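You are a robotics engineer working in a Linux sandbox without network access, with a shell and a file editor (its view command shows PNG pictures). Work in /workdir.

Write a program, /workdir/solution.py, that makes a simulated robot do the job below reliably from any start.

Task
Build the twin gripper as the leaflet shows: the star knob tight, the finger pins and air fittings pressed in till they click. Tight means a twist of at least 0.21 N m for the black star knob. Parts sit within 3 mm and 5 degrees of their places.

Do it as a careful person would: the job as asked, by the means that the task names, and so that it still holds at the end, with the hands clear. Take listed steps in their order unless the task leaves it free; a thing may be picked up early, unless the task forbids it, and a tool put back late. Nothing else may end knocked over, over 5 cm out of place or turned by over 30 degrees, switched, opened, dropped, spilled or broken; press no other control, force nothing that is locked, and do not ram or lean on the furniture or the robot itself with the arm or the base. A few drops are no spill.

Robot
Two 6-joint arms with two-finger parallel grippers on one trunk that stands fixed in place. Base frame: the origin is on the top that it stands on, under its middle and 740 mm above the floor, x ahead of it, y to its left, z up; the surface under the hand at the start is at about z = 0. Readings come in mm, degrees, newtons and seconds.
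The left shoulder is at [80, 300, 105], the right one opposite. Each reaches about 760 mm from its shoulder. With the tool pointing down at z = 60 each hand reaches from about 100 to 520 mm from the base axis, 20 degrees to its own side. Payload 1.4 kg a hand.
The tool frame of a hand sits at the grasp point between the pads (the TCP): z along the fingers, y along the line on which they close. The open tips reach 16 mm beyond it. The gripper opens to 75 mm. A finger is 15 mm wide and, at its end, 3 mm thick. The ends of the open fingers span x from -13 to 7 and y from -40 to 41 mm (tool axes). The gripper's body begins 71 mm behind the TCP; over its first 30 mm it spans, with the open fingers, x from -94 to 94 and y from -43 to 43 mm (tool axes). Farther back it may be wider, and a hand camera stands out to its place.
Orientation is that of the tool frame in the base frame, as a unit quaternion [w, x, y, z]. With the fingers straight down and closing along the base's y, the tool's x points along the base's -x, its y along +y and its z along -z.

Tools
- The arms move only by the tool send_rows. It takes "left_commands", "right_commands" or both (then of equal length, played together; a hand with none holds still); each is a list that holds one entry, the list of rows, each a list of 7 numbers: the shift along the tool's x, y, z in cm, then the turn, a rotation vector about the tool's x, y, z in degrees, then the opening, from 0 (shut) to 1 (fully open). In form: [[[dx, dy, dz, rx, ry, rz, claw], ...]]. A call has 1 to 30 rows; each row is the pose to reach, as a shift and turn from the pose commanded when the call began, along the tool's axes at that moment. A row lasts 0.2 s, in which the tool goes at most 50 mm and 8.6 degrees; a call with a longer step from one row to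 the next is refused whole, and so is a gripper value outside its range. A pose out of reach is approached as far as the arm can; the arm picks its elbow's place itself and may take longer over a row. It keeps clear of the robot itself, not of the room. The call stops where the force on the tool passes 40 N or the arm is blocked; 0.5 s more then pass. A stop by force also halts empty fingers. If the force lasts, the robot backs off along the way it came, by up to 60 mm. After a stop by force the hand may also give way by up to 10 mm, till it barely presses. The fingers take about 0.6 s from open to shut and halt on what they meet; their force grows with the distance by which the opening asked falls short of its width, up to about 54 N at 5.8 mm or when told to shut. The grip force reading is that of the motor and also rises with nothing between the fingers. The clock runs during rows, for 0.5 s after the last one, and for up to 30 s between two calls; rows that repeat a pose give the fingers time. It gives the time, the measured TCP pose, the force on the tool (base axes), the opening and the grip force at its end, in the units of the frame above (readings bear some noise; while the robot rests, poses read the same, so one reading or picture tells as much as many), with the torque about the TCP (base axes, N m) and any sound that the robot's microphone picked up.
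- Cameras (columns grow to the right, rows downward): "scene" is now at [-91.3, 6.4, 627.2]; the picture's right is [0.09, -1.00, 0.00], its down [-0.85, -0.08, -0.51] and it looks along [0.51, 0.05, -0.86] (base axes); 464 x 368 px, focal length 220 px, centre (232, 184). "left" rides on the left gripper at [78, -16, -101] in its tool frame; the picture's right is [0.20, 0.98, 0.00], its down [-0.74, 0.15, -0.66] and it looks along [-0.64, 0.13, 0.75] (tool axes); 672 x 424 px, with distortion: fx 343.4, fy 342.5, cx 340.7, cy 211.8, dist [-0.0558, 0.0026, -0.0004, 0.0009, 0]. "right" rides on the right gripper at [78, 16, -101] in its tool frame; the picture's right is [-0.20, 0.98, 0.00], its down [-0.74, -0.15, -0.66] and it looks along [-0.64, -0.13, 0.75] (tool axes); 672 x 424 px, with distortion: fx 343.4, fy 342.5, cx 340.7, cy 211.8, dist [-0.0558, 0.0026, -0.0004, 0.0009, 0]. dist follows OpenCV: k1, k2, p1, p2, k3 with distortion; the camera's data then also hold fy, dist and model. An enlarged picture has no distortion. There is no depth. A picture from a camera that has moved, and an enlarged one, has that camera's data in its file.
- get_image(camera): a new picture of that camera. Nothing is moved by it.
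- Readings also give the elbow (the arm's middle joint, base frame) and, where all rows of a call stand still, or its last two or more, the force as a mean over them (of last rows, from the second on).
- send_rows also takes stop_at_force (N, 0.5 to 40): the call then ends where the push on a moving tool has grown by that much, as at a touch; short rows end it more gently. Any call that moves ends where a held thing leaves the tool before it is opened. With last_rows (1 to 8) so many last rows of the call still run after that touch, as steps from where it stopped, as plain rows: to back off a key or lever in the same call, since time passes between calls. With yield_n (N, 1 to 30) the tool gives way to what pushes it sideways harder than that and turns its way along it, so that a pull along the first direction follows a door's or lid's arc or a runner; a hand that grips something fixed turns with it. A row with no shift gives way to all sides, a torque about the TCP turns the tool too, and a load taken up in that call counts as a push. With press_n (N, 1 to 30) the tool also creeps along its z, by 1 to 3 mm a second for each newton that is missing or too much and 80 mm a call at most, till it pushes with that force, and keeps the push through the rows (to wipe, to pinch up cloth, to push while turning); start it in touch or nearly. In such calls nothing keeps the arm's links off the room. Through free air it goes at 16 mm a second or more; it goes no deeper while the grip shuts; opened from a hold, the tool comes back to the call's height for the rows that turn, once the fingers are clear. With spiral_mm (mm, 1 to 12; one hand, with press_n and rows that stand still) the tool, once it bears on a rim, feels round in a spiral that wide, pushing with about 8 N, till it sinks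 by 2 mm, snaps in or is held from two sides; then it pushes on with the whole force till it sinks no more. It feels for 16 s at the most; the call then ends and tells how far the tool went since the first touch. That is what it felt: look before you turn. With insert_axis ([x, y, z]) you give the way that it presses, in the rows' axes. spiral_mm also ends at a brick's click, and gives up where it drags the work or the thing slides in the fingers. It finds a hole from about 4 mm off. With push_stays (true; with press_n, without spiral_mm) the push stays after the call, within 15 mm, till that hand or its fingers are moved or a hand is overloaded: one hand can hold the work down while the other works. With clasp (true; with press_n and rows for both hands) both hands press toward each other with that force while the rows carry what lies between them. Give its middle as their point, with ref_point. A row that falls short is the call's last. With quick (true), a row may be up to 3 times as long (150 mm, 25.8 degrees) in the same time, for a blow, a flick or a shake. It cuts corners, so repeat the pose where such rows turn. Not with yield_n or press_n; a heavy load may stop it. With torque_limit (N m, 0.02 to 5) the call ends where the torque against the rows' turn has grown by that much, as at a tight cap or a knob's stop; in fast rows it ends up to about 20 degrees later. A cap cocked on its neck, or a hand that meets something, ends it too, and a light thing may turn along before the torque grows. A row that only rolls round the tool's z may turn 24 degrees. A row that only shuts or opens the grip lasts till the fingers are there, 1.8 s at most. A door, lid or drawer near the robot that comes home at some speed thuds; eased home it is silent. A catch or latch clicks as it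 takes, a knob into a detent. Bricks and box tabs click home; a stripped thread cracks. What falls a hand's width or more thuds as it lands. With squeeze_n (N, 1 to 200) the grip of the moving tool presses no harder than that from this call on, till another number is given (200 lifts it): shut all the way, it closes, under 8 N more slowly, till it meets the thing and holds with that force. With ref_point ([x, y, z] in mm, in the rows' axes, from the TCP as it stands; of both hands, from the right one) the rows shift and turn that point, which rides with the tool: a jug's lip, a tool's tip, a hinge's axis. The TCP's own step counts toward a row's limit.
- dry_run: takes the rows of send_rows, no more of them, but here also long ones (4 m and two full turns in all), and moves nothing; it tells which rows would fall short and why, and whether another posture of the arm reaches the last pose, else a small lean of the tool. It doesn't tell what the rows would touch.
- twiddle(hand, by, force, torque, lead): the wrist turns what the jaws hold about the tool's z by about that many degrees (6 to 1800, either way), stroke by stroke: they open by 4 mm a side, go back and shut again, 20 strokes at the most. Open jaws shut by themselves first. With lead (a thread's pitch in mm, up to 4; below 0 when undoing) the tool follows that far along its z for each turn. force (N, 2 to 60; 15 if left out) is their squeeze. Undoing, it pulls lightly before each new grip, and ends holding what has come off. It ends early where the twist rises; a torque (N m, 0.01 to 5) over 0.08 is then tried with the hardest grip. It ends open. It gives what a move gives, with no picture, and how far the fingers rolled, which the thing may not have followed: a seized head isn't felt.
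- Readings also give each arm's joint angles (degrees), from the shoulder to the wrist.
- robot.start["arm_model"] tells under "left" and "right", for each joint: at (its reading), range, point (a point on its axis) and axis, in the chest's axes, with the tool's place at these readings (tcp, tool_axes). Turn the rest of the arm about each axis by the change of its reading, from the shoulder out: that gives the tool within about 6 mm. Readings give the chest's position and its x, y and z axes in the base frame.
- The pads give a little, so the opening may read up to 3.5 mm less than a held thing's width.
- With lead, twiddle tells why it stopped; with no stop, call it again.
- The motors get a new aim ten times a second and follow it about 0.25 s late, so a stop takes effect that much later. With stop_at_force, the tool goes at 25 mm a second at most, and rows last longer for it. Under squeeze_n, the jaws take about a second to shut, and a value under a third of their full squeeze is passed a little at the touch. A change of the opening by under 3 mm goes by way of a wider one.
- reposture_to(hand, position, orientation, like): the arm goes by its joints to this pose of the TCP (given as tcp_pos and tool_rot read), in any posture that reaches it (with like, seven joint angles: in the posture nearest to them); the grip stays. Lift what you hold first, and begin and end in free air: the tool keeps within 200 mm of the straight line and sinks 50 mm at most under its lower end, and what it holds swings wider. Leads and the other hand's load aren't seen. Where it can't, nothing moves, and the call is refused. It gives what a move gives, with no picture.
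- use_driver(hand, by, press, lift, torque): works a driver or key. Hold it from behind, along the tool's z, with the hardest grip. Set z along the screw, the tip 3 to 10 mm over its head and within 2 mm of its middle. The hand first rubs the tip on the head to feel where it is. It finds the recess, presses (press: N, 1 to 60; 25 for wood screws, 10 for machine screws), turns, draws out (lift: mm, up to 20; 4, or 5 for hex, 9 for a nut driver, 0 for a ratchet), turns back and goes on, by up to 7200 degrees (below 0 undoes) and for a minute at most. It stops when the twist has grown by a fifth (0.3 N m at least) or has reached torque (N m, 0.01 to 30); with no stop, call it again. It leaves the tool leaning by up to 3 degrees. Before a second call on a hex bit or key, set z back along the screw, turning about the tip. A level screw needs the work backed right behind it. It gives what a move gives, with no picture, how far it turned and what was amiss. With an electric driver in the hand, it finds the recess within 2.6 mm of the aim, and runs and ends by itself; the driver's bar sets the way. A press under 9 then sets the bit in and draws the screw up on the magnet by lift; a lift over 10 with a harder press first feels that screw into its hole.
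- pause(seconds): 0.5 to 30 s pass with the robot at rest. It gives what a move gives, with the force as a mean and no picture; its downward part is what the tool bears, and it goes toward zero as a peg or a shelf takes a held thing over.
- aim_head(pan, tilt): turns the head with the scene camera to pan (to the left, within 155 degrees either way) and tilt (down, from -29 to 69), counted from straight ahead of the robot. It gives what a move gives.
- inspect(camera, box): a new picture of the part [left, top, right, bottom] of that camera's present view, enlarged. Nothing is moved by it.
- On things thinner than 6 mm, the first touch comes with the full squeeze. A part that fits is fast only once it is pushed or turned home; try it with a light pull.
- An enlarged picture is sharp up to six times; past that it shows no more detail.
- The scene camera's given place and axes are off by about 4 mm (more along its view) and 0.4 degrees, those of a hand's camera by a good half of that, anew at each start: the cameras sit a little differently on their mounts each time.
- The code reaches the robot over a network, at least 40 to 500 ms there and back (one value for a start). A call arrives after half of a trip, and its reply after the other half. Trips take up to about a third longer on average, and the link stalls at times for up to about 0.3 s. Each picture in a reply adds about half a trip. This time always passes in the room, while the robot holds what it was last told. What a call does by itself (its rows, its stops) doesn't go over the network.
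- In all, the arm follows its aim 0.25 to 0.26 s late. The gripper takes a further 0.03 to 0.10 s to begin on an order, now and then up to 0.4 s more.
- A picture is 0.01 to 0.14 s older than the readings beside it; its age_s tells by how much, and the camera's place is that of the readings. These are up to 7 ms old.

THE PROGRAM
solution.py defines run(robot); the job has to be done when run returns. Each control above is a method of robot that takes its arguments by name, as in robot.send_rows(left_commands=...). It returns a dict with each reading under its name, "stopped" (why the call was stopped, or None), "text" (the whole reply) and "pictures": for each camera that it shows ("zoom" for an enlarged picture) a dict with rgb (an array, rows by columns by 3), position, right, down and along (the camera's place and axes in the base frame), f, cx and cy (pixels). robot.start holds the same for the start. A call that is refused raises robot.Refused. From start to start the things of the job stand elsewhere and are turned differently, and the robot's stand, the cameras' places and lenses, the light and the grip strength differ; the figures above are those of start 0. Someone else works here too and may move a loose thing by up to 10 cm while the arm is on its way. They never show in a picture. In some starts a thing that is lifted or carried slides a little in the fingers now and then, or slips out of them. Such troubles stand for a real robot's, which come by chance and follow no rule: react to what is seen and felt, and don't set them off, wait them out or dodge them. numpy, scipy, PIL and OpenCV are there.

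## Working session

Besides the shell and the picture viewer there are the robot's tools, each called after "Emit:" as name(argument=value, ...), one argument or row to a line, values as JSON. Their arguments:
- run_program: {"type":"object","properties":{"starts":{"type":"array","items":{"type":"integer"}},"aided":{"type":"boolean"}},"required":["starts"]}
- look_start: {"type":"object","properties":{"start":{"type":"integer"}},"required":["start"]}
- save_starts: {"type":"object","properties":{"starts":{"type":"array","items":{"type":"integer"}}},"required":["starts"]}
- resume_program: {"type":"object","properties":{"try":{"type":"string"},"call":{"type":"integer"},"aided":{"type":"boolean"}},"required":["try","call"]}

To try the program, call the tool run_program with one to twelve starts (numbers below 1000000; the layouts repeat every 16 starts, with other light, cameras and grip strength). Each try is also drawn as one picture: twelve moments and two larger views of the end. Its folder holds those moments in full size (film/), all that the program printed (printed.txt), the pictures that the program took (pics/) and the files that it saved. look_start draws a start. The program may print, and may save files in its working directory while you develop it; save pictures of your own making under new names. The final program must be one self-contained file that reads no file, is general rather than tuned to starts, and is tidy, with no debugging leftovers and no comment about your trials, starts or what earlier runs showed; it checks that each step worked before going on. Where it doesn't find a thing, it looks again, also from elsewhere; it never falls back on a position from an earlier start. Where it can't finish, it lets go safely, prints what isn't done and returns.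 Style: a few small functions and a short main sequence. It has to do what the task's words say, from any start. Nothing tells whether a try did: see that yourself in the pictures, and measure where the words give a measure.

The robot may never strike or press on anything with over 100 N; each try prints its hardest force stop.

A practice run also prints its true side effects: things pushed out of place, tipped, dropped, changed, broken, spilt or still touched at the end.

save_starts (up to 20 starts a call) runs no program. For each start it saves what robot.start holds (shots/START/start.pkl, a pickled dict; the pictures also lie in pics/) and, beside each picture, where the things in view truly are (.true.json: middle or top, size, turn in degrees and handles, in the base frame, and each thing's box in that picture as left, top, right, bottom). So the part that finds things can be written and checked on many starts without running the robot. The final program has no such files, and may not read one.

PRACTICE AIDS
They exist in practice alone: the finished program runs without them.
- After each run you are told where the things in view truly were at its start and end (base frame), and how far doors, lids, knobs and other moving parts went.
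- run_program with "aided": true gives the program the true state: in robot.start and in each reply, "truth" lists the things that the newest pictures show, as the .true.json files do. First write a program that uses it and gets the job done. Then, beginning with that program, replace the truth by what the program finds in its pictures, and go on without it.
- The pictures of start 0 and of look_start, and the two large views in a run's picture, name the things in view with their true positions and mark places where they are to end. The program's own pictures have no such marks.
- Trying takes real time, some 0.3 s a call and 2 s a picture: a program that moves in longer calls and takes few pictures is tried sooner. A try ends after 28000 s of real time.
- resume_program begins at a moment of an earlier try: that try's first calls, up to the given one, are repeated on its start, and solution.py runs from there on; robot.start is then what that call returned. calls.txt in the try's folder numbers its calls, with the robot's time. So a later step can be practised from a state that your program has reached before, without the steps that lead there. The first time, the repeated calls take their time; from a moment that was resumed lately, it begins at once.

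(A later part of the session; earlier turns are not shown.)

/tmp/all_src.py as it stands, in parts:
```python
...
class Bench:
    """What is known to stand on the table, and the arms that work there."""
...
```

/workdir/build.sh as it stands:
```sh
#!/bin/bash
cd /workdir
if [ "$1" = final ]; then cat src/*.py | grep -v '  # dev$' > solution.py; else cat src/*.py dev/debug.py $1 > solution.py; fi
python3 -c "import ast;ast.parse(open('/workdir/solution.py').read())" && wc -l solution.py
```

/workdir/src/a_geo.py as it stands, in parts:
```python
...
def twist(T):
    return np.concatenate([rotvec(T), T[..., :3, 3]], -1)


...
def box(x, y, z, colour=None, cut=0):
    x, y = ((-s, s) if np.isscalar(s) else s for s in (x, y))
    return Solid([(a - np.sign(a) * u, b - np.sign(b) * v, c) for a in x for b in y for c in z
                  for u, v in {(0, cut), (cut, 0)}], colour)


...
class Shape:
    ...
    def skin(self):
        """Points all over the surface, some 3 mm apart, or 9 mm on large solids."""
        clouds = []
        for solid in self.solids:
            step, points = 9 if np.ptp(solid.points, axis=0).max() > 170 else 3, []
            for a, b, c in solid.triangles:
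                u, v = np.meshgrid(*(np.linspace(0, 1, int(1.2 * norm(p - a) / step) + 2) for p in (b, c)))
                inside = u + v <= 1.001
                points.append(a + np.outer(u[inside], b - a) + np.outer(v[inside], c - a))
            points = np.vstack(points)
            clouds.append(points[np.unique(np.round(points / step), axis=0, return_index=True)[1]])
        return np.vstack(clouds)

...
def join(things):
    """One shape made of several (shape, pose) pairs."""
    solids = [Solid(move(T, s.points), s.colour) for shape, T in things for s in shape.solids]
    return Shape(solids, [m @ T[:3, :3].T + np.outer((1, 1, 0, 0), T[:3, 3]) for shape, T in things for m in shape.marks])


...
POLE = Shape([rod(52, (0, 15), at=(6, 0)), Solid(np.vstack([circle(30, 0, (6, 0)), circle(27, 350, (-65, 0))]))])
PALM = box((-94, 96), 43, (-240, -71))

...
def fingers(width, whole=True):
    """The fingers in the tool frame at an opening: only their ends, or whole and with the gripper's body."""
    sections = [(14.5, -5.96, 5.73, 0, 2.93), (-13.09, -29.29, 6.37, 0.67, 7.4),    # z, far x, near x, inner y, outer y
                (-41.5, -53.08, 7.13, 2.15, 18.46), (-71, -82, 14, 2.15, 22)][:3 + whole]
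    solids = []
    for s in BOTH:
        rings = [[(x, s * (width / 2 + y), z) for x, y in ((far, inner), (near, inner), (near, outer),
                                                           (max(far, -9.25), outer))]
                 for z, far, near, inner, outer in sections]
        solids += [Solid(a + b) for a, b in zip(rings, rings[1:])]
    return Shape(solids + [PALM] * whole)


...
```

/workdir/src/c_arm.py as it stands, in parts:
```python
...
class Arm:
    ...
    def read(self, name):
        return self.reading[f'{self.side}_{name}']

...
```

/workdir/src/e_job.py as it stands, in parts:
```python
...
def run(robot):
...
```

```bash
cd /workdir; cat src/e_job.py dev/debug.py dev/lib.py
```

```text
# ---------------------------------------------------------------- looking round

def scene_view(bench, place=None, detail=1.0):
    """A scene picture: all of it, or round a place with so many mm to a pixel."""
    picture = bench.robot.get_image(camera='scene')['pictures']['scene'] if place is None else None
    if place is None:
        bench.overview = View(picture, bench.scene_error @ camera_pose(picture))
        return bench.overview
    view = bench.overview
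    half = view.size / 2 * detail * view.f / ((place - view.eye) @ view.camera[:3, 2])
    middle = np.clip(view.pixel(np.array(place)), half, view.size - half)
    picture = enlarge(bench.robot, 'scene', [*middle - half, *middle + half])
    return View(picture, bench.scene_error @ camera_pose(picture), bench.furniture)


def guesses_in(view, xs, ys, angles):
    places = np.array([(x, y, 0) for x in xs for y in ys], float)
    return [shift(*p) @ turn(z=a) for p in places[view.sees(places)] for a in angles]


def find_fixed(views, shape, name):
    """The pose of a thing that is fixed to the table, from the picture that shows it best."""
    grid = range(120, 450, 80), range(-420, 420, 80), range(-18, 19, 6)
    score, T = max((scan(view, shape, guesses_in(view, *grid), 60) for view in views), key=lambda r: r[0])
    note('fixed', name, score, T[:3, 3])  # dev
    if score < 0.15:
        raise Trouble(f'the {name} was not found')
    return T


def find_leaflets(bench):
    found = []
    for pan in (40, -40, 0):
        bench.robot.aim_head(pan=pan, tilt=60 if pan == 0 else 48)
        view = scene_view(bench)
        for y in np.sign(pan) * np.array([350, 650]) if pan else [0]:
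            guesses = guesses_in(view, range(250, 560, 50), y + np.arange(-250, 251, 50), (-6, 0, 6))
            found.append(scan(view, LEAFLET, guesses, 12))
    note('leaflets', [(round(s, 2), T[:3, 3].round()) for s, T in found])  # dev
    poses = []
    for score, T in sorted(found, key=lambda r: -r[0]):
        if score > 0.24 and all(norm(T[:3, 3] - U[:3, 3]) > 380 for U in poses):
            poses.append(T)
    return poses


def tiles(bench):
    return [scene_view(bench, (x, y, 15)) for x in (130, 370) for y in (-290, 60, 410)]


def stand_aside(bench):
    for arm in bench.arms:
        if bench.fixture is None:
            arm.follow(arm.inverse([arm.stance(0, 250, 200, 20)])[0])
        else:
            travel(arm, bench, arm.stance(*REST))
        arm.follow(arm.inverse([arm.stance(105, 250, 200, 20), arm.stance(105, 470, 200, 30)])[0])


def come_back(bench):
    for arm in bench.arms:
        arm.follow(arm.inverse([arm.stance(105, 250, 200, 20), arm.stance(*REST)])[0])


def survey(bench):
    """Finds the fixture, the furniture and the loose parts with the arms out of the scene camera's way."""
    stand_aside(bench)
    leaflets = find_leaflets(bench)
    views = tiles(bench)
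    rough = find_fixed(views, FIXTURE, 'fixture')
    holders = [find_fixed(views, shape, 'holder') for shape in HOLDERS]
    T, _ = track([scene_view(bench, rough[:3, 3] + (0, 0, 30), 0.6)], FIXTURE, rough, (0.5, 0.5, 3, 8, 8, 8), 5)
    bench.scene_error = shift(z=-T[2, 3])
    bench.fixture = shift(*T[:2, 3]) @ turn(z=rotvec(T)[2])
    bench.furniture += [(shape, shift(*U[:2, 3]) @ turn(z=rotvec(U)[2]))
                        for shape, U in [*zip(HOLDERS, holders), *((LEAFLET, U) for U in leaflets)]]
    for view in views:
        view.eye[2] -= T[2, 3]
        view.blockers = bench.things()
    bench.update(views)
    come_back(bench)


def viewpoints(arm, bench, count):
    """Tool poses from which the camera looks at the fixture and that tell most about the joints' errors."""
    target = bench.fixture[:3, 3] + (0, 0, 35)
    heading = np.degrees(np.arctan2(*(target - arm.base)[1::-1]))
    turns = [turn(z=heading + a) @ turn(x=side) @ turn(y=180 - lean)
             for a in range(-75, 76, 25) for side in (-15, 0, 15) for lean in (-15, 0, 15)]
    tools = np.array([shift(*target) @ R @ shift(*-move(arm.mount, np.array([0, -0.12 * far, far]))) for R in turns
                      for far in (220, 260, 300)])
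    q, margin = arm.inverse(tools)
    gap, low = gaps(bench.room(), fingers(OPEN).skin[::3], tools, 40)
    able = np.flatnonzero((margin > 8) & (gap >= 40) & (low > 85) & (np.degrees(q[:, 2]) < 125))
    J = np.concatenate([arm.chain(q[able])[1] * (2, 2, 2, 1, 1, 1) / 30, np.tile(np.eye(6)[3:] * 8, (len(able), 1, 1))], 1)
    known, chosen = np.eye(9), []
    for _ in range(count * (len(able) > 0)):
        best = np.linalg.slogdet(known + J @ J.transpose(0, 2, 1))[1].argmax()
        known, chosen = known + J[best] @ J[best].T, chosen + [able[best]]
    return tools[sorted(chosen, key=lambda i: q[i, 5])]


def calibrate(arm, bench):
    """Finds how the camera sits, from the fingers, and the joints' errors, from views of the fixture."""
    make_room(arm, bench)
    target, lenses, sights = bench.fixture @ shift(z=35), [], []

    def misses(x):
        stand = shift(*arm.base) @ pose(x[6:9], x[9:]) @ shift(*-arm.base)
        tools = [stand @ arm.chain(q + np.radians(x[:6]))[0] @ inv(arm.chain(q)[0]) for q, _, _ in sights]
        seen = [tool @ camera @ arm.lens @ fixture for tool, (_, camera, fixture) in zip(tools, sights)]
        miss = twist(inv(target) @ np.array(seen) @ shift(z=35)) * (4, 4, 4, 2, 2, 2)
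        return np.r_[miss.ravel(), x / (3, 3, 3, 3, 3, 3, 0.3, 0.3, 0.3, 10, 10, 4)], stand

    for tool in viewpoints(arm, bench, 5):
        travel(arm, bench, tool)
        view, q = arm.look(), arm.joints()
        T, share = track([view], fingers(OPEN, False), view.tool, (0.17, 0.17, 0.17, 3, 3, 3), 8, view.tool)
        lenses += [twist(inv(arm.mount) @ inv(T) @ view.camera)] * (share > 0.5)
        camera = inv(arm.correction(q)) @ view.camera @ inv(arm.lens)
        arm.lens = pose(*np.split(np.median(lenses, 0), 2)) if lenses else arm.lens
        view.blockers = [(fingers(OPEN), T), *[(p.kind.shape, p.pose) for p in bench.loose]]
        T = bench.fixture
        for reach, angles in ((45, (-6, -3, 0, 3, 6)), (8, (-1.5, 0, 1.5))):
            T, found = track([view], FIXTURE, T, (5, 5, 5, 25, 25, 25), reach, None, [(0, 0, a) for a in angles], rough=4)
        note('sight', arm.side, share, found, twist(inv(bench.fixture) @ T), twist(arm.lens))  # dev
        shot('cal', view, [(FIXTURE, T)])  # dev
        if found > 0.55:
            sights.append((q - arm.offsets, camera, inv(view.camera) @ T))
            x = least_squares(lambda x: misses(x)[0], np.zeros(12), loss='soft_l1').x
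            arm.offsets, arm.stand = np.radians(x[:6]), misses(x)[1]
            note('errors', x, misses(x)[0][:-12].std())  # dev
    if len(sights) < 2 or not lenses:
        raise Trouble(f'the {arm.side} camera did not find the fixture')


# ---------------------------------------------------------------- handling

def hand_view(arm, bench, points=None, but=None):
    """A hand picture in which all but one thing count as being in the way."""
    view = arm.look(points, bench.things(but))
    view.blockers.append((arm.hand()[0][0], view.tool))
    return view


def lift(arm, least=20):
    """Goes straight up by at least so much, and till the hand and its load are above all loose things."""
    T = arm.pose()
    low = min(move(T @ U, shape.corners)[:, 2].min() for shape, U in arm.hand())
    for rise in np.linspace(max(least, 60 - low), 10, 5):
        if arm.inverse(shift(z=rise) @ T)[1] > 1:
            return arm.nudge(shift(z=rise) @ T, 12)


def sight(arm, bench, part, doubt, reach):
    """Measures a part's pose in a close picture; tells whether it is there."""
    shape = part.kind.shape
    view = hand_view(arm, bench, move(part.pose, shape.corners), part)
    T, found = track([view], shape, part.pose, doubt, reach)
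    score = likeness(view, shape, T, 1)[0]
    note('sight', part.kind.name, found, score, twist(inv(part.pose) @ T))  # dev
    shot('sight', view, [(shape, T)])  # dev
    if found > 0.5 and score > 0.3:
        part.put(T)
    return found > 0.5 and score > 0.3


def pick(bench, grasp):
    """Picks a part; gives False if it is no longer where the plan had it."""
    arm, part = grasp.arm, grasp.part
    make_room(arm, bench)
    arm.set_opening(grasp.width + 13)
    planned = part.pose @ grasp.tool
    travel(arm, bench, shift(z=max(20, 75 - planned[2, 3])) @ planned)
    view = arm.look(None, bench.furniture + bench.assembly())
    view.blockers.append((arm.hand()[0][0], view.tool))
    bench.update([view], part.middle)
    shot('hover', view, [(p.kind.shape, p.pose) for p in bench.loose])  # dev
    change = twist(inv(planned) @ part.pose @ grasp.tool)
    note('change', change)  # dev
    if part not in bench.loose or norm(change[:3]) > 10 or norm(change[3:]) > 7:
        return False
    arm.settle(shift(z=max(20, 55 - planned[2, 3])) @ part.pose @ grasp.tool, 2.5)
    arm.nudge(shift(z=6) @ part.pose @ grasp.tool)
    if not sight(arm, bench, part, (1, 1, 3, 4, 4, 3), 5):
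        lift(arm)
        return False
    arm.settle(part.pose @ grasp.tool, 0.8, (0, 0, 11.5))
    arm.grip = inv(arm.pose()) @ part.pose
    arm.set_opening(0)
    note('gripped', arm.read('grip_width'), arm.read('finger_force'), twist(arm.grip))  # dev
    if abs(arm.read('grip_width') - grasp.width + 1.5) > 3.5:
        raise Trouble(f'the fingers did not get the {part.kind.name}')
    bench.loose.remove(part)
    arm.load = part
    lift(arm)
    return True


def sight_load(arm, view):
    """Measures how the part sits in the fingers."""
    kind, hand = arm.load.kind, [(arm.hand()[0][0], view.tool)]
    if arm.read('grip_width') < 8:
        raise Trouble(f'the {kind.name} slipped out')
    frame, T = view.tool @ shift(z=8), view.tool @ arm.grip
    turns = [(0, a, 0) for a in range(-24, 25, 6)] + [(0, 0, a) for a in (-16, -8, 8, 16) if kind is KNOBS]
    T, found = track([view], kind.shape, T, (1, 8, 8 if kind is KNOBS else 1.5, 4, 1, 4), 8, frame, turns, hand)
    note('load', found, twist(inv(frame) @ T @ inv(arm.grip) @ shift(z=8)))  # dev
    shot('load', view, [(kind.shape, T)])  # dev
    if found < 0.45:
        raise Trouble(f'the {kind.name} was not seen in the fingers')
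    arm.load.pose = view.tool @ arm.grip
    arm.load.put(T)
    arm.grip = inv(view.tool) @ arm.load.pose


def sight_seat(arm, bench, seat):
    """Measures the held part and where its seat is, as this hand sees it from here."""
    kind = arm.load.kind
    close = arm.look(np.vstack([move(T, kind.shape.corners) for T in (arm.pose() @ arm.grip, shift(z=kind.depth) @ seat)]))
    sight_load(arm, close)
    views = [arm.look(), close]
    blockers = [(shape, close.tool @ T) for shape, T in arm.hand()] + [(p.kind.shape, p.pose) for p in bench.loose]
    T, found = track(views, join(bench.assembly()), np.eye(4), (1, 1, 1, 3, 3, 3), 6, shift(*seat[:3, 3]), blockers=blockers)
    note('seat', found, twist(inv(seat) @ T @ seat))  # dev
    shot('seat', views[0], [(join(bench.assembly()), T)], blockers)  # dev
    if found < 0.4:
        raise Trouble('the fixture was not seen')
    return T @ seat


def press(arm, force, **options):
    down = arm.read_pose()[:3, :3].T @ inv(arm.correction(arm.joints()))[:3, :3] @ (0, 0, -1)
    arm.send(arm.still(2), press_n=force, insert_axis=[float(v) for v in down], **options)


def insert(arm, bench, index):
    """Brings the held part over its seat, aligns it by eye and presses it in."""
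    part, kind = arm.load, arm.load.kind
    seat, cost = best_turn(arm, bench, bench.fixture @ kind.seats[index], kind.depth + 12)
    if cost == np.inf:
        raise Trouble(f'the {kind.name} cannot be brought to its seat')
    travel(arm, bench, shift(z=kind.depth + 12) @ seat @ inv(arm.grip))
    for gap, within in ((5, 1), (1.5, 0.5)):
        seen = sight_seat(arm, bench, seat)
        arm.settle(seen @ shift(z=kind.depth + gap) @ inv(arm.grip), within, arm.grip[:3, 3])
    press(arm, FORCE[kind.name], spiral_mm=3)
    note('pressed', twist(inv(seen) @ arm.pose() @ arm.grip))  # dev
    if kind is KNOBS:
        for _ in range(3):
            arm.reading = arm.robot.twiddle(hand=arm.side, by=1800, force=30, torque=0.3, lead=1)
            note('twiddled', twist(inv(seen) @ arm.pose() @ arm.grip))  # dev
            if 'twist' in arm.reading['text']:
                break
    arm.set_opening(arm.read('grip_width') + 9)
    arm.load, part.pose = None, seen
    lift(arm, 25)
    there = sight(arm, bench, part, (3, 3, 3, 3, 3, 3), 10)
    note('placed', there, twist(inv(seen) @ part.pose))  # dev
    part.pose = seat
    bench.built[kind, index] = part


FORCE = {'gripper unit': 10, 'clamp bar': 8, 'star knob': 5, 'finger pin': 25, 'air fitting': 25}


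def install(bench, kind):
    """Puts one more part of a kind in its seat."""
    for _ in range(6):
        index = max(bench.free_seats(kind), key=lambda i: kind.seats[i][0, 3])
        onward = seat_costs(bench, kind, index)
        plans = [best_grasp(pick_options(bench, p), onward) for p in bench.loose if p.kind is kind]
        cost, grasp = max((p for p in plans if p[1]), key=lambda p: p[0], default=(0, None))
        if grasp is None:
            raise Trouble(f'no {kind.name} can be reached')
        note('PLAN', kind.name, index, grasp.arm.side, grasp.style, cost, grasp.part.middle)  # dev
        if pick(bench, grasp):
            return insert(grasp.arm, bench, index)
    raise Trouble(f'the {kind.name} kept getting away')


def run(robot):
    bench = Bench(robot)
    survey(bench)
    for arm in bench.arms:
        calibrate(arm, bench)
    for kind in KINDS:
        while bench.free_seats(kind):
            install(bench, kind)
    for arm in bench.arms:
        travel(arm, bench, arm.stance(*REST))


# ---- dev only
import pickle, traceback, time as _time
from PIL import Image
np.set_printoptions(linewidth=250, suppress=True, precision=2)
_LOG = open('notes.txt', 'w', buffering=1); _N = [0, 0, 0.0]
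def note(*a):
    print(f'{_N[0]:4d}', *[f'{x:.2f}' if isinstance(x, (float, np.floating)) else x for x in a], file=_LOG)
def shot(tag, v, items, blockers=()):
    _N[1] += 1
    im = (255 * (v.rgb / 255) ** .75).astype(np.uint8).copy()
    for shape, T in items:
        for x, y in v.outline(shape, T, blockers, 6)[1]: cv2.circle(im, (int(x * 16), int(y * 16)), 8, (0, 255, 0), -1, cv2.LINE_AA, 4)
    Image.fromarray(im).save(f'v{_N[1]:03d}_{tag}.jpg', quality=88); note('  shot', _N[1], tag)
_STD = ('time_s', 'left_', 'right_', 'chest', 'head pan', 'left joints allow', 'right joints allow')
class _Spy:
    def __init__(s, robot): s._r = robot; s.start = robot.start; s.Refused = robot.Refused; s.tape = [('start', {}, robot.start)]
    def __getattr__(s, name):
        def call(**kw):
            _N[0] += 1
            r = getattr(s._r, name)(**kw); s.tape.append((name, kw, r))
            if name in ('send_rows', 'twiddle', 'pause'):
                _N[2] = r['time_s']
                extra = [l for l in r['text'].split('\n') if not l.startswith(_STD)]
                opt = {k: v for k, v in kw.items() if 'commands' not in k and k != 'insert_axis'}
                if extra or opt:
                    h = kw.get('hand') or ('left' if 'left_commands' in kw else 'right')
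                    note('  >', name, opt, extra, 'F', r[h + '_wrist_force'], 'w', r[h + '_grip_width'], 't', r['time_s'])
            return r
        return call
_run = run
def run(robot):
    spy = _Spy(robot); t = _time.time()
    try: _run(spy)
    except Exception as e:
        note(traceback.format_exc()); print('EXC', repr(e))
    note('END', _N[2], _time.time() - t)
    pickle.dump(spy.tape, open('tape.pkl', 'wb'))
import glob,pickle,json,time
from PIL import Image
src=''.join(open(f).read() for f in sorted(glob.glob('/workdir/src/*.py')))
open('/tmp/all_src.py','w').write(src); exec(compile(src,'/tmp/all_src.py','exec'))
np.set_printoptions(linewidth=200,suppress=True,precision=2)
def survey_log(s):
    L=pickle.load(open(glob.glob(f'/workdir/runs/00[89]_start{s}')[0]+'/log.pkl','rb')); return L['start'],{l['tag']:l['pic'] for l in L['log']}
def truth(s,all=False):
    T={}
    for st in (s%16,s%16+16):
      for f in glob.glob(f'/workdir/shots/{st}/pics/*.true.json'):
        for t in json.load(open(f))['things']:
            n=t['name']
            if all or any(k in n for k in('gripper unit','bar','knob','pin','fitting')): T[(n if all else n.split()[-1],tuple(t['centre'][:2]))]=t['yaw']
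    return T
def draw(v,items,scale=2,gamma=.7,blockers=()):
    im=cv2.resize((255*(v.rgb/255)**gamma).astype(np.uint8),None,fx=scale,fy=scale,interpolation=cv2.INTER_CUBIC)
    for shape,T in items:
        for x,y in (v.outline(shape,T,blockers)[1]+.5)*scale-.5: cv2.circle(im,(int(x*16),int(y*16)),8,(0,255,0),-1,cv2.LINE_AA,4)
    return im
def save(ims,cols,out='/tmp/a.png'):
    h=max(i.shape[0] for i in ims); w=max(i.shape[1] for i in ims); M=np.zeros((h*((len(ims)+cols-1)//cols),w*cols,3),np.uint8)
    for k,i in enumerate(ims): M[k//cols*h:k//cols*h+i.shape[0],k%cols*w:k%cols*w+i.shape[1]]=i
    Image.fromarray(M).save(out)
def yaw(T): return np.degrees(np.arctan2(T[1,0],T[0,0]))
```

```bash
cd /workdir; python3 - <<'E'
import re
s=open('src/e_job.py').read()
s=s.replace("        lenses += [twist(inv(arm.mount) @ inv(T) @ view.camera)] * (share > 0.5)\n","        if share > 0.5:\n            lenses.append(twist(inv(arm.mount) @ inv(T) @ view.camera))\n")
s=s.replace("for _ in range(count * (len(able) > 0)):","for _ in range(min(count, len(able))):")
open('src/e_job.py','w').write(s)
E
./build.sh; nproc; free -g; ls runs | tail -5; ls runs/011_start5
```

```text
1157 solution.py
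2
               total        used        free      shared  buff/cache   available
Mem:               3           0           3           0           0           3
Swap:              0           0           0
009_start15
010_start0
010_start16
010_start6
011_start5
calls.txt
film
film.png
notes.txt
pics
printed.txt
solution.py
tape.pkl
```

Emit:
run_program(
  starts=[5],
)

```text
start 5: the program ran to its end; ended at 77 s after 32 calls; force stops 0; side effects: none; picture: runs/012_start5/film.png
truly, at the start (base frame, mm): blue gripper unit middle [246.0, 184.0, 25.0], turned 168.0 degrees; blue gripper unit middle [226.0, 355.0, 25.0], turned -122.0 degrees; red clamp bar middle [364.0, 195.0, 6.0], turned 67.0 degrees; orange finger pin middle [448.0, -158.0, 19.0], turned -40.0 degrees; orange finger pin middle [379.0, -108.0, 19.0], turned 80.0 degrees; black star knob middle [61.0, 142.0, 10.0], turned -153.0 degrees; brass air fitting middle [433.0, 99.0, 15.0], turned -39.0 degrees; green lens middle [320.0, -425.0, 19.0], turned -90.0 degrees; yellow lamp unit middle [235.0, -340.0, 19.0], turned -90.0 degrees; leaflet middle [568.0, 140.0, 133.0], turned -90.0 degrees; red lamp unit middle [325.0, -510.0, 19.0], turned -90.0 degrees; black terminal base middle [230.0, -510.0, 15.0], turned -90.0 degrees; leaflet middle [549.0, -630.0, 133.0], turned -90.0 degrees; scrap tray middle [235.0, 630.0, 14.0], turned -90.0 degrees
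truly, at the end (base frame, mm): blue gripper unit middle [246.0, 184.0, 25.0], turned 168.0 degrees; blue gripper unit middle [226.0, 355.0, 25.0], turned -122.0 degrees; red clamp bar middle [364.0, 195.0, 6.0], turned 67.0 degrees; orange finger pin middle [167.0, 66.0, 19.0], turned -92.0 degrees; orange finger pin middle [379.0, -108.0, 19.0], turned 80.0 degrees; black star knob middle [61.0, 142.0, 10.0], turned -153.0 degrees; brass air fitting middle [433.0, 99.0, 15.0], turned -39.0 degrees; white top cap middle [225.0, -425.0, 9.0], turned -90.0 degrees; green lens middle [320.0, -425.0, 19.0], turned -90.0 degrees; black terminal base middle [230.0, -510.0, 15.0], turned -90.0 degrees; yellow lamp unit middle [235.0, -340.0, 19.0], turned -90.0 degrees; red lamp unit middle [325.0, -510.0, 19.0], turned -90.0 degrees; leaflet middle [568.0, 140.0, 133.0], turned -90.0 degrees; leaflet middle [549.0, -630.0, 133.0], turned -90.0 degrees
EXC Trouble('the left camera did not find the fixture')
```

```bash
cd /workdir; cat runs/012_start5/notes.txt; ls runs/012_start5; cat dev/mont.py; python3 dev/mont.py /tmp/a.png 2 1 runs/012_start5/v0*.jpg
```

```text
  12 leaflets [(np.float32(0.35), array([472., 139.,  -1.])), (np.float32(0.3), array([351., 793.,  -1.])), (np.float32(0.32), array([ 456., -628.,   -1.])), (np.float32(0.32), array([ 456., -628.,   -1.])), (np.float32(0.36), array([471., 140.,   0.]))]
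  18 fixed fixture 0.27 [280.4   69.71  -4.63]
  18 fixed holder 0.31 [ 317.24 -133.06    0.16]
  18 fixed holder 0.30 [ 225.74 -115.38   -4.31]
  19 loose [('unit', array([245., 183.,  26.]), np.float64(0.94), 0), ('unit', array([225., 355.,  26.]), np.float64(0.93), 0), (' bar', array([364., 195.,   4.]), np.float64(0.97), 0), ('knob', array([ 61., 141.,  10.]), np.float64(0.81), 0), (' pin', array([ 449., -158.,   19.]), np.float64(0.94), 0), (' pin', array([ 148., -120.,   19.]), np.float64(0.93), 0), (' pin', array([168.,  65.,  19.]), np.float64(0.93), 0), (' pin', array([ 380., -108.,   18.]), np.float64(0.91), 0), ('ting', array([421.,  14.,  15.]), np.float64(0.78), 0), ('ting', array([437., 101.,  15.]), np.float64(0.77), 0)]
  21 travel left [301.16 201.52 146.38] 1 2.00
  24 sight left 0.44 0 [ 0.  0. -0.  0.  0.  0.] [0. 0. 0. 0. 0. 0.]
  24   shot 1 cal
  24 travel left [248.94  94.37 119.78] 1 2.00
  26 sight left 0.48 0 [ 0.  0. -0.  0.  0.  0.] [0. 0. 0. 0. 0. 0.]
  26   shot 2 cal
  26 travel left [192.54 170.82 146.38] 1 2.00
  28 sight left 0.50 0 [ 0.  0. -0.  0.  0.  0.] [0. 0. 0. 0. 0. 0.]
  28   shot 3 cal
  28 travel left [257.83  81.81 125.1 ] 1 2.00
  30 sight left 0.47 0 [ 0.  0. -0.  0.  0.  0.] [0. 0. 0. 0. 0. 0.]
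  30   shot 4 cal
  30 travel left [246.26  39.64 116.97] 1 2.00
  32 sight left 0.45 0 [ 0.  0. -0.  0.  0.  0.] [0. 0. 0. 0. 0. 0.]
  32   shot 5 cal
  32 Traceback (most recent call last):
  File "solution.py", line 1153, in run
    try: _run(spy)
         ~~~~^^^^^
  File "solution.py", line 1113, in run
    calibrate(arm, bench)
    ~~~~~~~~~^^^^^^^^^^^^
  File "solution.py", line 961, in calibrate
    raise Trouble(f'the {arm.side} camera did not find the fixture')
<run_path>.Trouble: the left camera did not find the fixture

  32 END 76.20 60.09
calls.txt
film
film.png
notes.txt
pics
printed.txt
solution.py
tape.pkl
v001_cal.jpg
v002_cal.jpg
v003_cal.jpg
v004_cal.jpg
v005_cal.jpg
import sys
from PIL import Image
def mont(files,out,cols=2,scale=1.0):
    ims=[Image.open(f).convert('RGB') for f in files]
    ims=[i.resize((int(i.width*scale),int(i.height*scale)),Image.LANCZOS) for i in ims]
    w=max(i.width for i in ims);h=max(i.height for i in ims)
    rows=(len(ims)+cols-1)//cols
    M=Image.new('RGB',(w*cols,h*rows))
    for k,i in enumerate(ims): M.paste(i,((k%cols)*w,(k//cols)*h))
    M.save(out)
if __name__=='__main__':
    mont(sys.argv[4:],sys.argv[1],int(sys.argv[2]),float(sys.argv[3]))
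```

View /tmp/a.png

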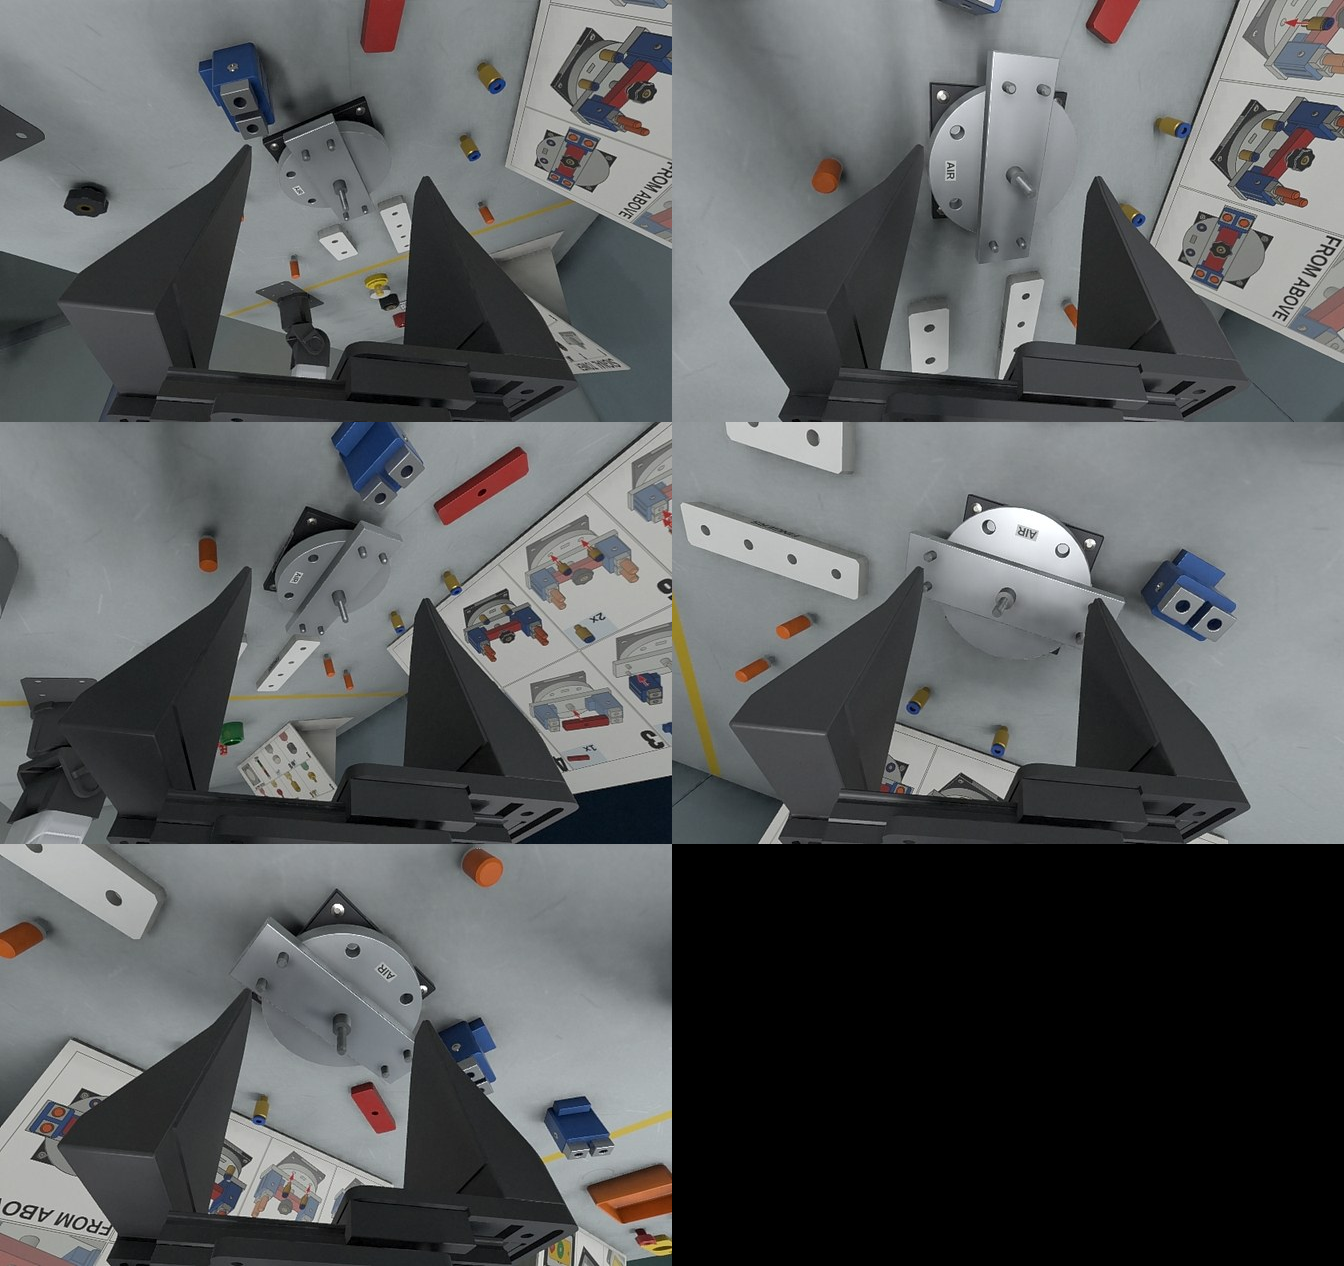

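```bash
cd /workdir; python3 - <<'E'
s=open('src/a_geo.py').read()
s=s.replace("""        for solid in self.solids:
            normal, offset = solid.planes[:, :3].T, solid.planes[:, 3]
            slope = (eye - points) @ normal
            t = -(points @ normal + offset + 0.05) / np.where(abs(slope) < 1e-9, 1e-9, slope)
            hidden |= np.where(slope < 0, t, 0).max(1).clip(0) < np.where(slope >= 0, t, 1).min(1)
""","""        for solid in self.solids:
            normal, offset = solid.planes[:, :3].T, solid.planes[:, 3]
            if (eye @ normal + offset).max() > 0:
                slope = (eye - points) @ normal
                t = -(points @ normal + offset + 0.05) / np.where(abs(slope) < 1e-9, 1e-9, slope)
                hidden |= np.where(slope < 0, t, 0).max(1).clip(0) < np.where(slope >= 0, t, 1).min(1)
""")
s=s.replace("PALM = box((-94, 96), 43, (-240, -71))","PALM = [box((-94, 20), 50, (-100, -69)), box((-94, 96), 43, (-240, -71))]")
s=s.replace("[PALM] * whole","PALM * whole")
open('src/a_geo.py','w').write(s)
E
cat > dev/replay.py <<'E'
"""usage: replay.py RUN [ncalls] -> replays tape through current src in /tmp/rp (notes.txt, overlays)"""
import sys,os,glob,pickle,shutil
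class Done(BaseException): pass
class Tape:
    class Refused(Exception): pass
    def __init__(s,run,n=10**9):
        s.t=pickle.load(open(f'/workdir/runs/{run}/tape.pkl','rb')); s.start=s.t[0][2]; s.i=0; s.n=n
    def __getattr__(s,name):
        def call(**kw):
            s.i+=1
            if s.i>=len(s.t) or s.i>s.n or s.t[s.i][0]!=name:
                print('tape ends/diverges at',s.i,name,s.t[s.i][0] if s.i<len(s.t) else None); raise Done()
            return s.t[s.i][2]
        return call
def load():
    shutil.rmtree('/tmp/rp',ignore_errors=True); os.makedirs('/tmp/rp'); os.chdir('/tmp/rp')
    src=''.join(open(f).read() for f in sorted(glob.glob('/workdir/src/*.py'))+['/workdir/dev/debug.py'])
    open('/tmp/all_src.py','w').write(src); import types; m=types.ModuleType('sol'); sys.modules['sol']=m
    exec(compile(src,'/tmp/all_src.py','exec'),m.__dict__); return m
def play(m,run,n=10**9):
    keep={}; B=m.Bench.__init__
    def init(s,r): B(s,r); keep['b']=s
    m.Bench.__init__=init
    try: m.run(Tape(run,n))
    except Done: pass
    m.Bench.__init__=B
    return keep.get('b')
if __name__=='__main__':
    play(load(),sys.argv[1],int(sys.argv[2]) if len(sys.argv)>2 else 10**9)
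E
sed -i "s/shot('cal', view, \[(FIXTURE, T)\])/shot('cal', view, [(FIXTURE, T)]); shot('fing', View(dict(rgb=view.rgb, f=view.f, cx=view.centre[0] + .5, cy=view.centre[1] + .5), view.camera), [(fingers(OPEN, False), view.blockers[0][1])])/" src/e_job.py
time python3 dev/replay.py 012_start5; cat /tmp/rp/notes.txt | tail -32; python3 dev/mont.py /tmp/a.png 2 1 /tmp/rp/v00[1-6]*.jpg
```

```text
EXC Trouble('the left camera did not find the fixture')
  24 travel left [248.94  94.37 119.78] 1 2.00
  26 sight left 0.48 0.89 [ 0.21  0.47 -0.05 -0.83  1.39  2.72] [0. 0. 0. 0. 0. 0.]
  26   shot 3 cal
  26   shot 4 fing
  26 errors [ 0.25  0.21 -1.39  0.57  1.58  1.79  0.08 -0.23 -0.   -2.12 -3.78 -6.73] 0.81
  26 travel left [192.54 170.82 146.38] 1 2.00
  28 sight left 0.50 0.90 [-0.36  0.23  0.22 -0.32  0.39 -0.63] [0. 0. 0. 0. 0. 0.]
  28   shot 5 cal
  28   shot 6 fing
  28 errors [ 0.09  0.53 -0.97  0.03  1.65  1.53  0.01 -0.36 -0.   -3.04 -4.56 -4.04] 0.80
  28 travel left [257.83  81.81 125.1 ] 1 2.00
  30 sight left 0.47 0.90 [ 0.34  0.99  0.4  -0.84 -2.12  0.73] [0. 0. 0. 0. 0. 0.]
  30   shot 7 cal
  30   shot 8 fing
  30 errors [-0.25  0.49 -0.81 -0.28  1.7   1.06 -0.05 -0.3   0.   -4.98 -5.07 -3.91] 1.28
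  30 travel left [246.26  39.64 116.97] 1 2.00
  32 sight left 0.45 0.89 [-0.35  0.29 -0.28 -0.39 -4.67  0.45] [0. 0. 0. 0. 0. 0.]
  32   shot 9 cal
  32   shot 10 fing
  32 errors [-0.41  0.59 -0.62 -0.55  1.7   0.96 -0.01 -0.42  0.   -5.7  -5.03 -3.01] 1.88
  32 Traceback (most recent call last):
  File "/tmp/all_src.py", line 1154, in run
    try: _run(spy)
         ~~~~^^^^^
  File "/tmp/all_src.py", line 1114, in run
    calibrate(arm, bench)
    ~~~~~~~~~^^^^^^^^^^^^
  File "/tmp/all_src.py", line 962, in calibrate
    raise Trouble(f'the {arm.side} camera did not find the fixture')
sol.Trouble: the left camera did not find the fixture

  32 END 76.20 26.75
real	0m27.471s
user	0m27.079s
sys	0m0.299s
```

View /tmp/a.png

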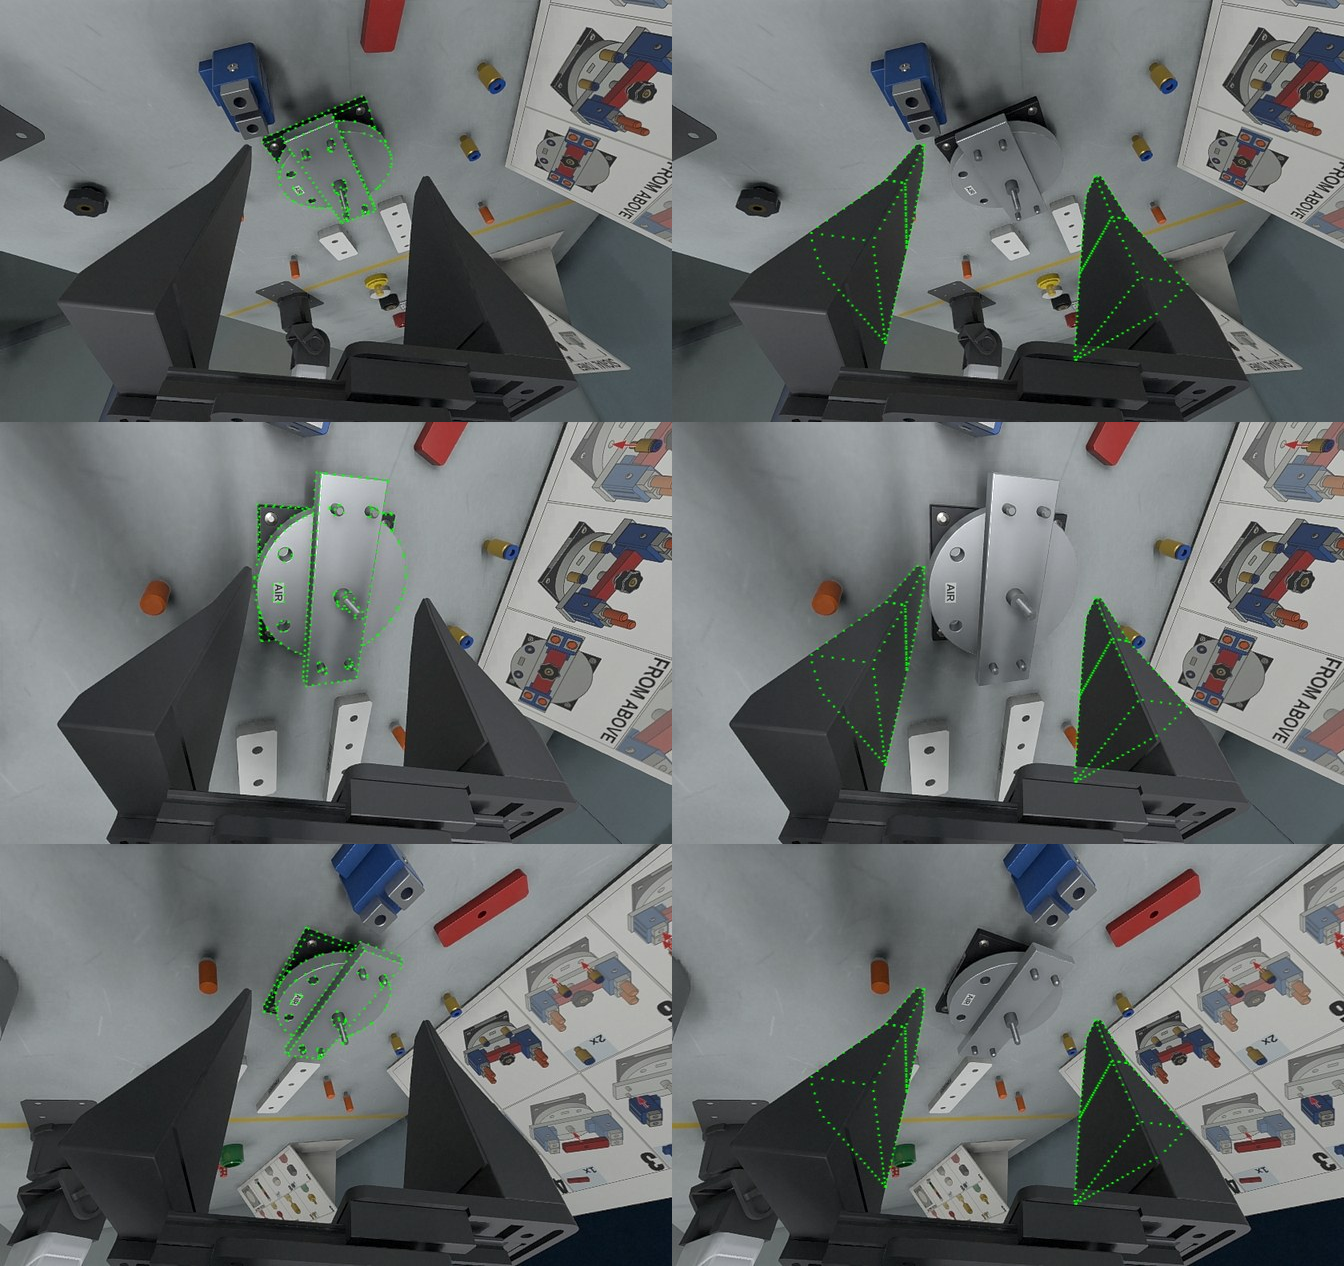

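```bash
cd /workdir; sed -i "s/; shot('fing'.*\])  # dev/  # dev/; s/if share > 0.5:/if share > 0.3:/" src/e_job.py; grep -n "shot('cal'" src/e_job.py; python3 dev/replay.py 012_start5; grep -v shot /tmp/rp/notes.txt | tail -18; ./build.sh
```

```text
130:        shot('cal', view, [(FIXTURE, T)])  # dev
tape ends/diverges at 33 send_rows None
  18 fixed holder 0.30 [ 225.74 -115.38   -4.31]
  19 loose [('unit', array([245., 183.,  26.]), np.float64(0.94), 0), ('unit', array([225., 355.,  26.]), np.float64(0.93), 0), (' bar', array([364., 195.,   4.]), np.float64(0.97), 0), ('knob', array([ 61., 141.,  10.]), np.float64(0.81), 0), (' pin', array([ 449., -158.,   19.]), np.float64(0.94), 0), (' pin', array([ 148., -120.,   19.]), np.float64(0.93), 0), (' pin', array([168.,  65.,  19.]), np.float64(0.93), 0), (' pin', array([ 380., -108.,   18.]), np.float64(0.91), 0), ('ting', array([421.,  14.,  15.]), np.float64(0.78), 0), ('ting', array([437., 101.,  15.]), np.float64(0.77), 0)]
  21 travel left [301.16 201.52 146.38] 1 2.00
  24 sight left 0.44 0.88 [-1.27  0.72 -1.78 -5.41 -1.31  2.78] [ 0.02 -0.08 -0.03  0.24  1.22  1.88]
  24 errors [-0.18 -0.3   0.13 -0.5   1.68  1.35  0.03 -0.02  0.   -2.25 -4.46 -0.27] 0.04
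  24 travel left [248.94  94.37 119.78] 1 2.00
  26 sight left 0.49 0.89 [0.23 0.64 0.01 0.47 1.65 1.66] [ 0.04 -0.15 -0.02  0.41  1.27  1.86]
  26 errors [ 0.38  0.21 -0.67 -0.22  1.71  2.01  0.03 -0.25 -0.   -2.13 -1.6  -3.37] 0.48
  26 travel left [192.54 170.82 146.38] 1 2.00
  28 sight left 0.49 0.90 [-0.48  0.24  0.23  1.14 -0.45  0.14] [ 0.05 -0.22 -0.01  0.59  1.28  1.86]
  28 errors [ 0.29  0.45 -1.04  0.07  1.62  1.9   0.06 -0.5  -0.   -2.23 -1.63 -4.7 ] 0.64
  28 travel left [257.83  81.81 125.1 ] 1 2.00
  30 sight left 0.46 0.90 [ 0.17  0.82  0.46  1.09 -0.34 -0.02] [ 0.05 -0.23 -0.    0.61  1.3   1.84]
  30 errors [ 0.43  0.28 -0.51 -0.43  1.66  1.96  0.05 -0.52 -0.   -2.41 -1.06 -3.31] 1.03
  30 travel left [246.26  39.64 116.97] 1 2.00
  32 sight left 0.45 0.89 [-0.49 -0.03 -0.22  0.54 -2.06  0.66] [ 0.05 -0.23  0.    0.63  1.28  1.86]
  32 errors [ 0.46  0.52 -0.32 -0.65  1.65  2.07  0.04 -0.65 -0.   -2.35 -0.73 -1.96] 1.18
  32 travel left [248.4  431.72 190.  ] 1 2.00
1158 solution.py
```

Emit:
run_program(
  starts=[5],
)

```text
start 5: the program ran to its end; ended at 138 s after 53 calls; force stops 0; side effects: none; picture: runs/013_start5/film.png
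truly, at the start (base frame, mm): blue gripper unit middle [246.0, 184.0, 25.0], turned 168.0 degrees; blue gripper unit middle [226.0, 355.0, 25.0], turned -122.0 degrees; red clamp bar middle [364.0, 195.0, 6.0], turned 67.0 degrees; orange finger pin middle [448.0, -158.0, 19.0], turned -40.0 degrees; orange finger pin middle [379.0, -108.0, 19.0], turned 80.0 degrees; black star knob middle [61.0, 142.0, 10.0], turned -153.0 degrees; brass air fitting middle [433.0, 99.0, 15.0], turned -39.0 degrees; green lens middle [320.0, -425.0, 19.0], turned -90.0 degrees; yellow lamp unit middle [235.0, -340.0, 19.0], turned -90.0 degrees; leaflet middle [568.0, 140.0, 133.0], turned -90.0 degrees; red lamp unit middle [325.0, -510.0, 19.0], turned -90.0 degrees; black terminal base middle [230.0, -510.0, 15.0], turned -90.0 degrees; leaflet middle [549.0, -630.0, 133.0], turned -90.0 degrees; scrap tray middle [235.0, 630.0, 14.0], turned -90.0 degrees
truly, at the end (base frame, mm): blue gripper unit middle [246.0, 184.0, 25.0], turned 168.0 degrees; blue gripper unit middle [226.0, 355.0, 25.0], turned -122.0 degrees; red clamp bar middle [364.0, 195.0, 6.0], turned 67.0 degrees; orange finger pin middle [448.0, -158.0, 19.0], turned -40.0 degrees; orange finger pin middle [379.0, -108.0, 19.0], turned 80.0 degrees; black star knob middle [61.0, 142.0, 10.0], turned -153.0 degrees; brass air fitting middle [433.0, 99.0, 15.0], turned -39.0 degrees; white top cap middle [225.0, -425.0, 9.0], turned -90.0 degrees; green lens middle [320.0, -425.0, 19.0], turned -90.0 degrees; black terminal base middle [230.0, -510.0, 15.0], turned -90.0 degrees; yellow lamp unit middle [235.0, -340.0, 19.0], turned -90.0 degrees; red lamp unit middle [325.0, -510.0, 19.0], turned -90.0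 degrees; leaflet middle [568.0, 140.0, 133.0], turned -90.0 degrees; leaflet middle [549.0, -630.0, 133.0], turned -90.0 degrees
EXC Trouble('no gripper unit can be reached')
```

```bash
cd /workdir; grep -v shot runs/013_start5/notes.txt | tail -n +18 | cut -c1-700 | head -50
```

```text
  30 travel left [246.23  39.62 116.97] 1 2.00
  32 sight left 0.45 0.89 [-0.52 -0.08 -0.15  0.55 -1.99  0.35] [ 0.05 -0.26  0.01  0.72  1.31  1.84]
  32 errors [ 0.41  0.49 -0.07 -0.97  1.6   2.    0.1  -0.67 -0.   -2.78 -0.52 -1.  ] 1.14
  32 travel left [248.4  431.72 190.  ] 1 2.00
  33 travel right [332.33 -52.38 146.07] 1 2.00
  36 sight right 0.50 0.89 [ 1.77 -2.53  1.23 -0.22 16.5   7.17] [ 0.01 -0.02  0.11 -0.8  -2.04 -3.85]
  36 errors [-0.93  0.7  -0.01  2.18 -0.24  0.3   0.    0.02 -0.01  3.53 -0.34  0.75] 0.04
  36 travel right [318.55  18.2  101.77] 1 2.00
  38 sight right 0.49 0.84 [0.05 0.08 0.04 0.2  0.18 0.89] [ 0.01 -0.05  0.13 -0.72 -2.02 -3.87]
  38 errors [-0.98  1.15 -0.45  2.22 -0.28  0.23 -0.02 -0.04 -0.01  2.08 -1.53  0.84] 0.14
  38 travel right [175.46 -12.7  146.07] 1 2.00
  40 sight right 0.49 0.90 [ 0.17 -0.65 -0.1   1.83  0.97  3.04] [ 0.01 -0.08  0.15 -0.64 -2.04 -3.85]
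  40 errors [-1.18  0.66 -0.25  2.07 -0.96  0.05 -0.7  -0.07 -0.01  2.79 -3.47  1.52] 0.44
  40 travel right [181.58  46.77 121.72] 1 2.00
  42 sight right 0.47 0.92 [-0.19  0.08  0.19 -0.74 -0.68 -0.31] [ 0.01 -0.09  0.15 -0.6  -2.02 -3.86]
  42 errors [-1.24  0.6   0.14  1.78 -0.89  0.01 -0.58 -0.05 -0.01  2.53 -2.59  2.22] 0.55
  42 travel right [254.43  60.85 123.84] 1 2.00
  44 sight right 0.50 0.87 [ 0.46  0.78 -0.33  0.4  -0.29 -0.34] [ 0.01 -0.11  0.15 -0.56 -2.   -3.86]
  44 errors [-1.    0.28  0.2   1.81 -0.9   0.2  -0.85 -0.06 -0.01  3.94 -3.38  2.19] 0.82
  45 dry [250.09 182.27  46.09] [ 27.67   2.55 120.63  57.23  89.48  16.1 ] every row is in reach
  46 dry [227.58 359.56  45.84] [-26.55  -8.58 131.13  57.99  90.37  32.16] every row is in reach
  46 PLAN gripper unit 0 left (0, 180) 2.73 [224.76 354.97  25.67]
  46 travel right [ 248.4  -432.12  190.  ] 1 2.00
  48 travel left [227.58 359.56  75.  ] 1 0.00
  50 loose [('unit', array([245., 183.,  26.]), np.float64(0.95), 0), (' bar', array([364., 195.,   4.]), np.float64(0.97), 0), ('knob', array([ 61., 141.,  10.]), np.float64(0.82), 0), (' pin', array([ 449., -157.,   19.]), np.float64(0.95), 0), (' pin', array([ 148., -120.,   19.]), np.float64(0.93), 0), (' pin', array([168.,  65.,  19.]), np.float64(0.93), 0), (' pin', array([ 380., -108.,   18.]), np.float64(0.91), 0), ('ting', array([420.,  14.,  15.]), np.float64(0.77), 0), ('ting', array([435., 100.,  15.]), np.float64(0.76), 0)]
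  50 change [-0.  0. -0. -0.  0.  0.]
  51 dry [250.09 182.27  46.09] [ 27.67   2.55 120.63  57.23  89.48  16.1 ] every row is in reach
  51 PLAN gripper unit 0 left (0, 180) 2.31 [244.77 183.31  25.93]
  51 travel left [250.09 182.27  75.  ] 2 0.00
  53 loose [(' bar', array([364., 195.,   4.]), np.float64(0.97), 0), ('knob', array([ 61., 141.,  10.]), np.float64(0.82), 0), (' pin', array([ 449., -157.,   19.]), np.float64(0.95), 0), (' pin', array([ 148., -120.,   19.]), np.float64(0.93), 0), (' pin', array([168.,  65.,  19.]), np.float64(0.93), 0), (' pin', array([ 380., -108.,   18.]), np.float64(0.91), 0), ('ting', array([420.,  14.,  15.]), np.float64(0.77), 0), ('ting', array([435., 100.,  15.]), np.float64(0.76), 0)]
  53 change [-0. -0. -0. -0.  0. -0.]
  53 Traceback (most recent call last):
  File "solution.py", line 1154, in run
    try: _run(spy)
         ~~~~^^^^^
  File "solution.py", line 1117, in run
    install(bench, kind)
    ~~~~~~~^^^^^^^^^^^^^
  File "solution.py", line 1103, in install
    raise Trouble(f'no {kind.name} can be reached')
<run_path>.Trouble: no gripper unit can be reached

  53 END 137.20 123.90
```

```bash
cd /workdir; python3 dev/mont.py /tmp/a.png 2 1 runs/013_start5/v*hover.jpg
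```

```text
(no output)
```

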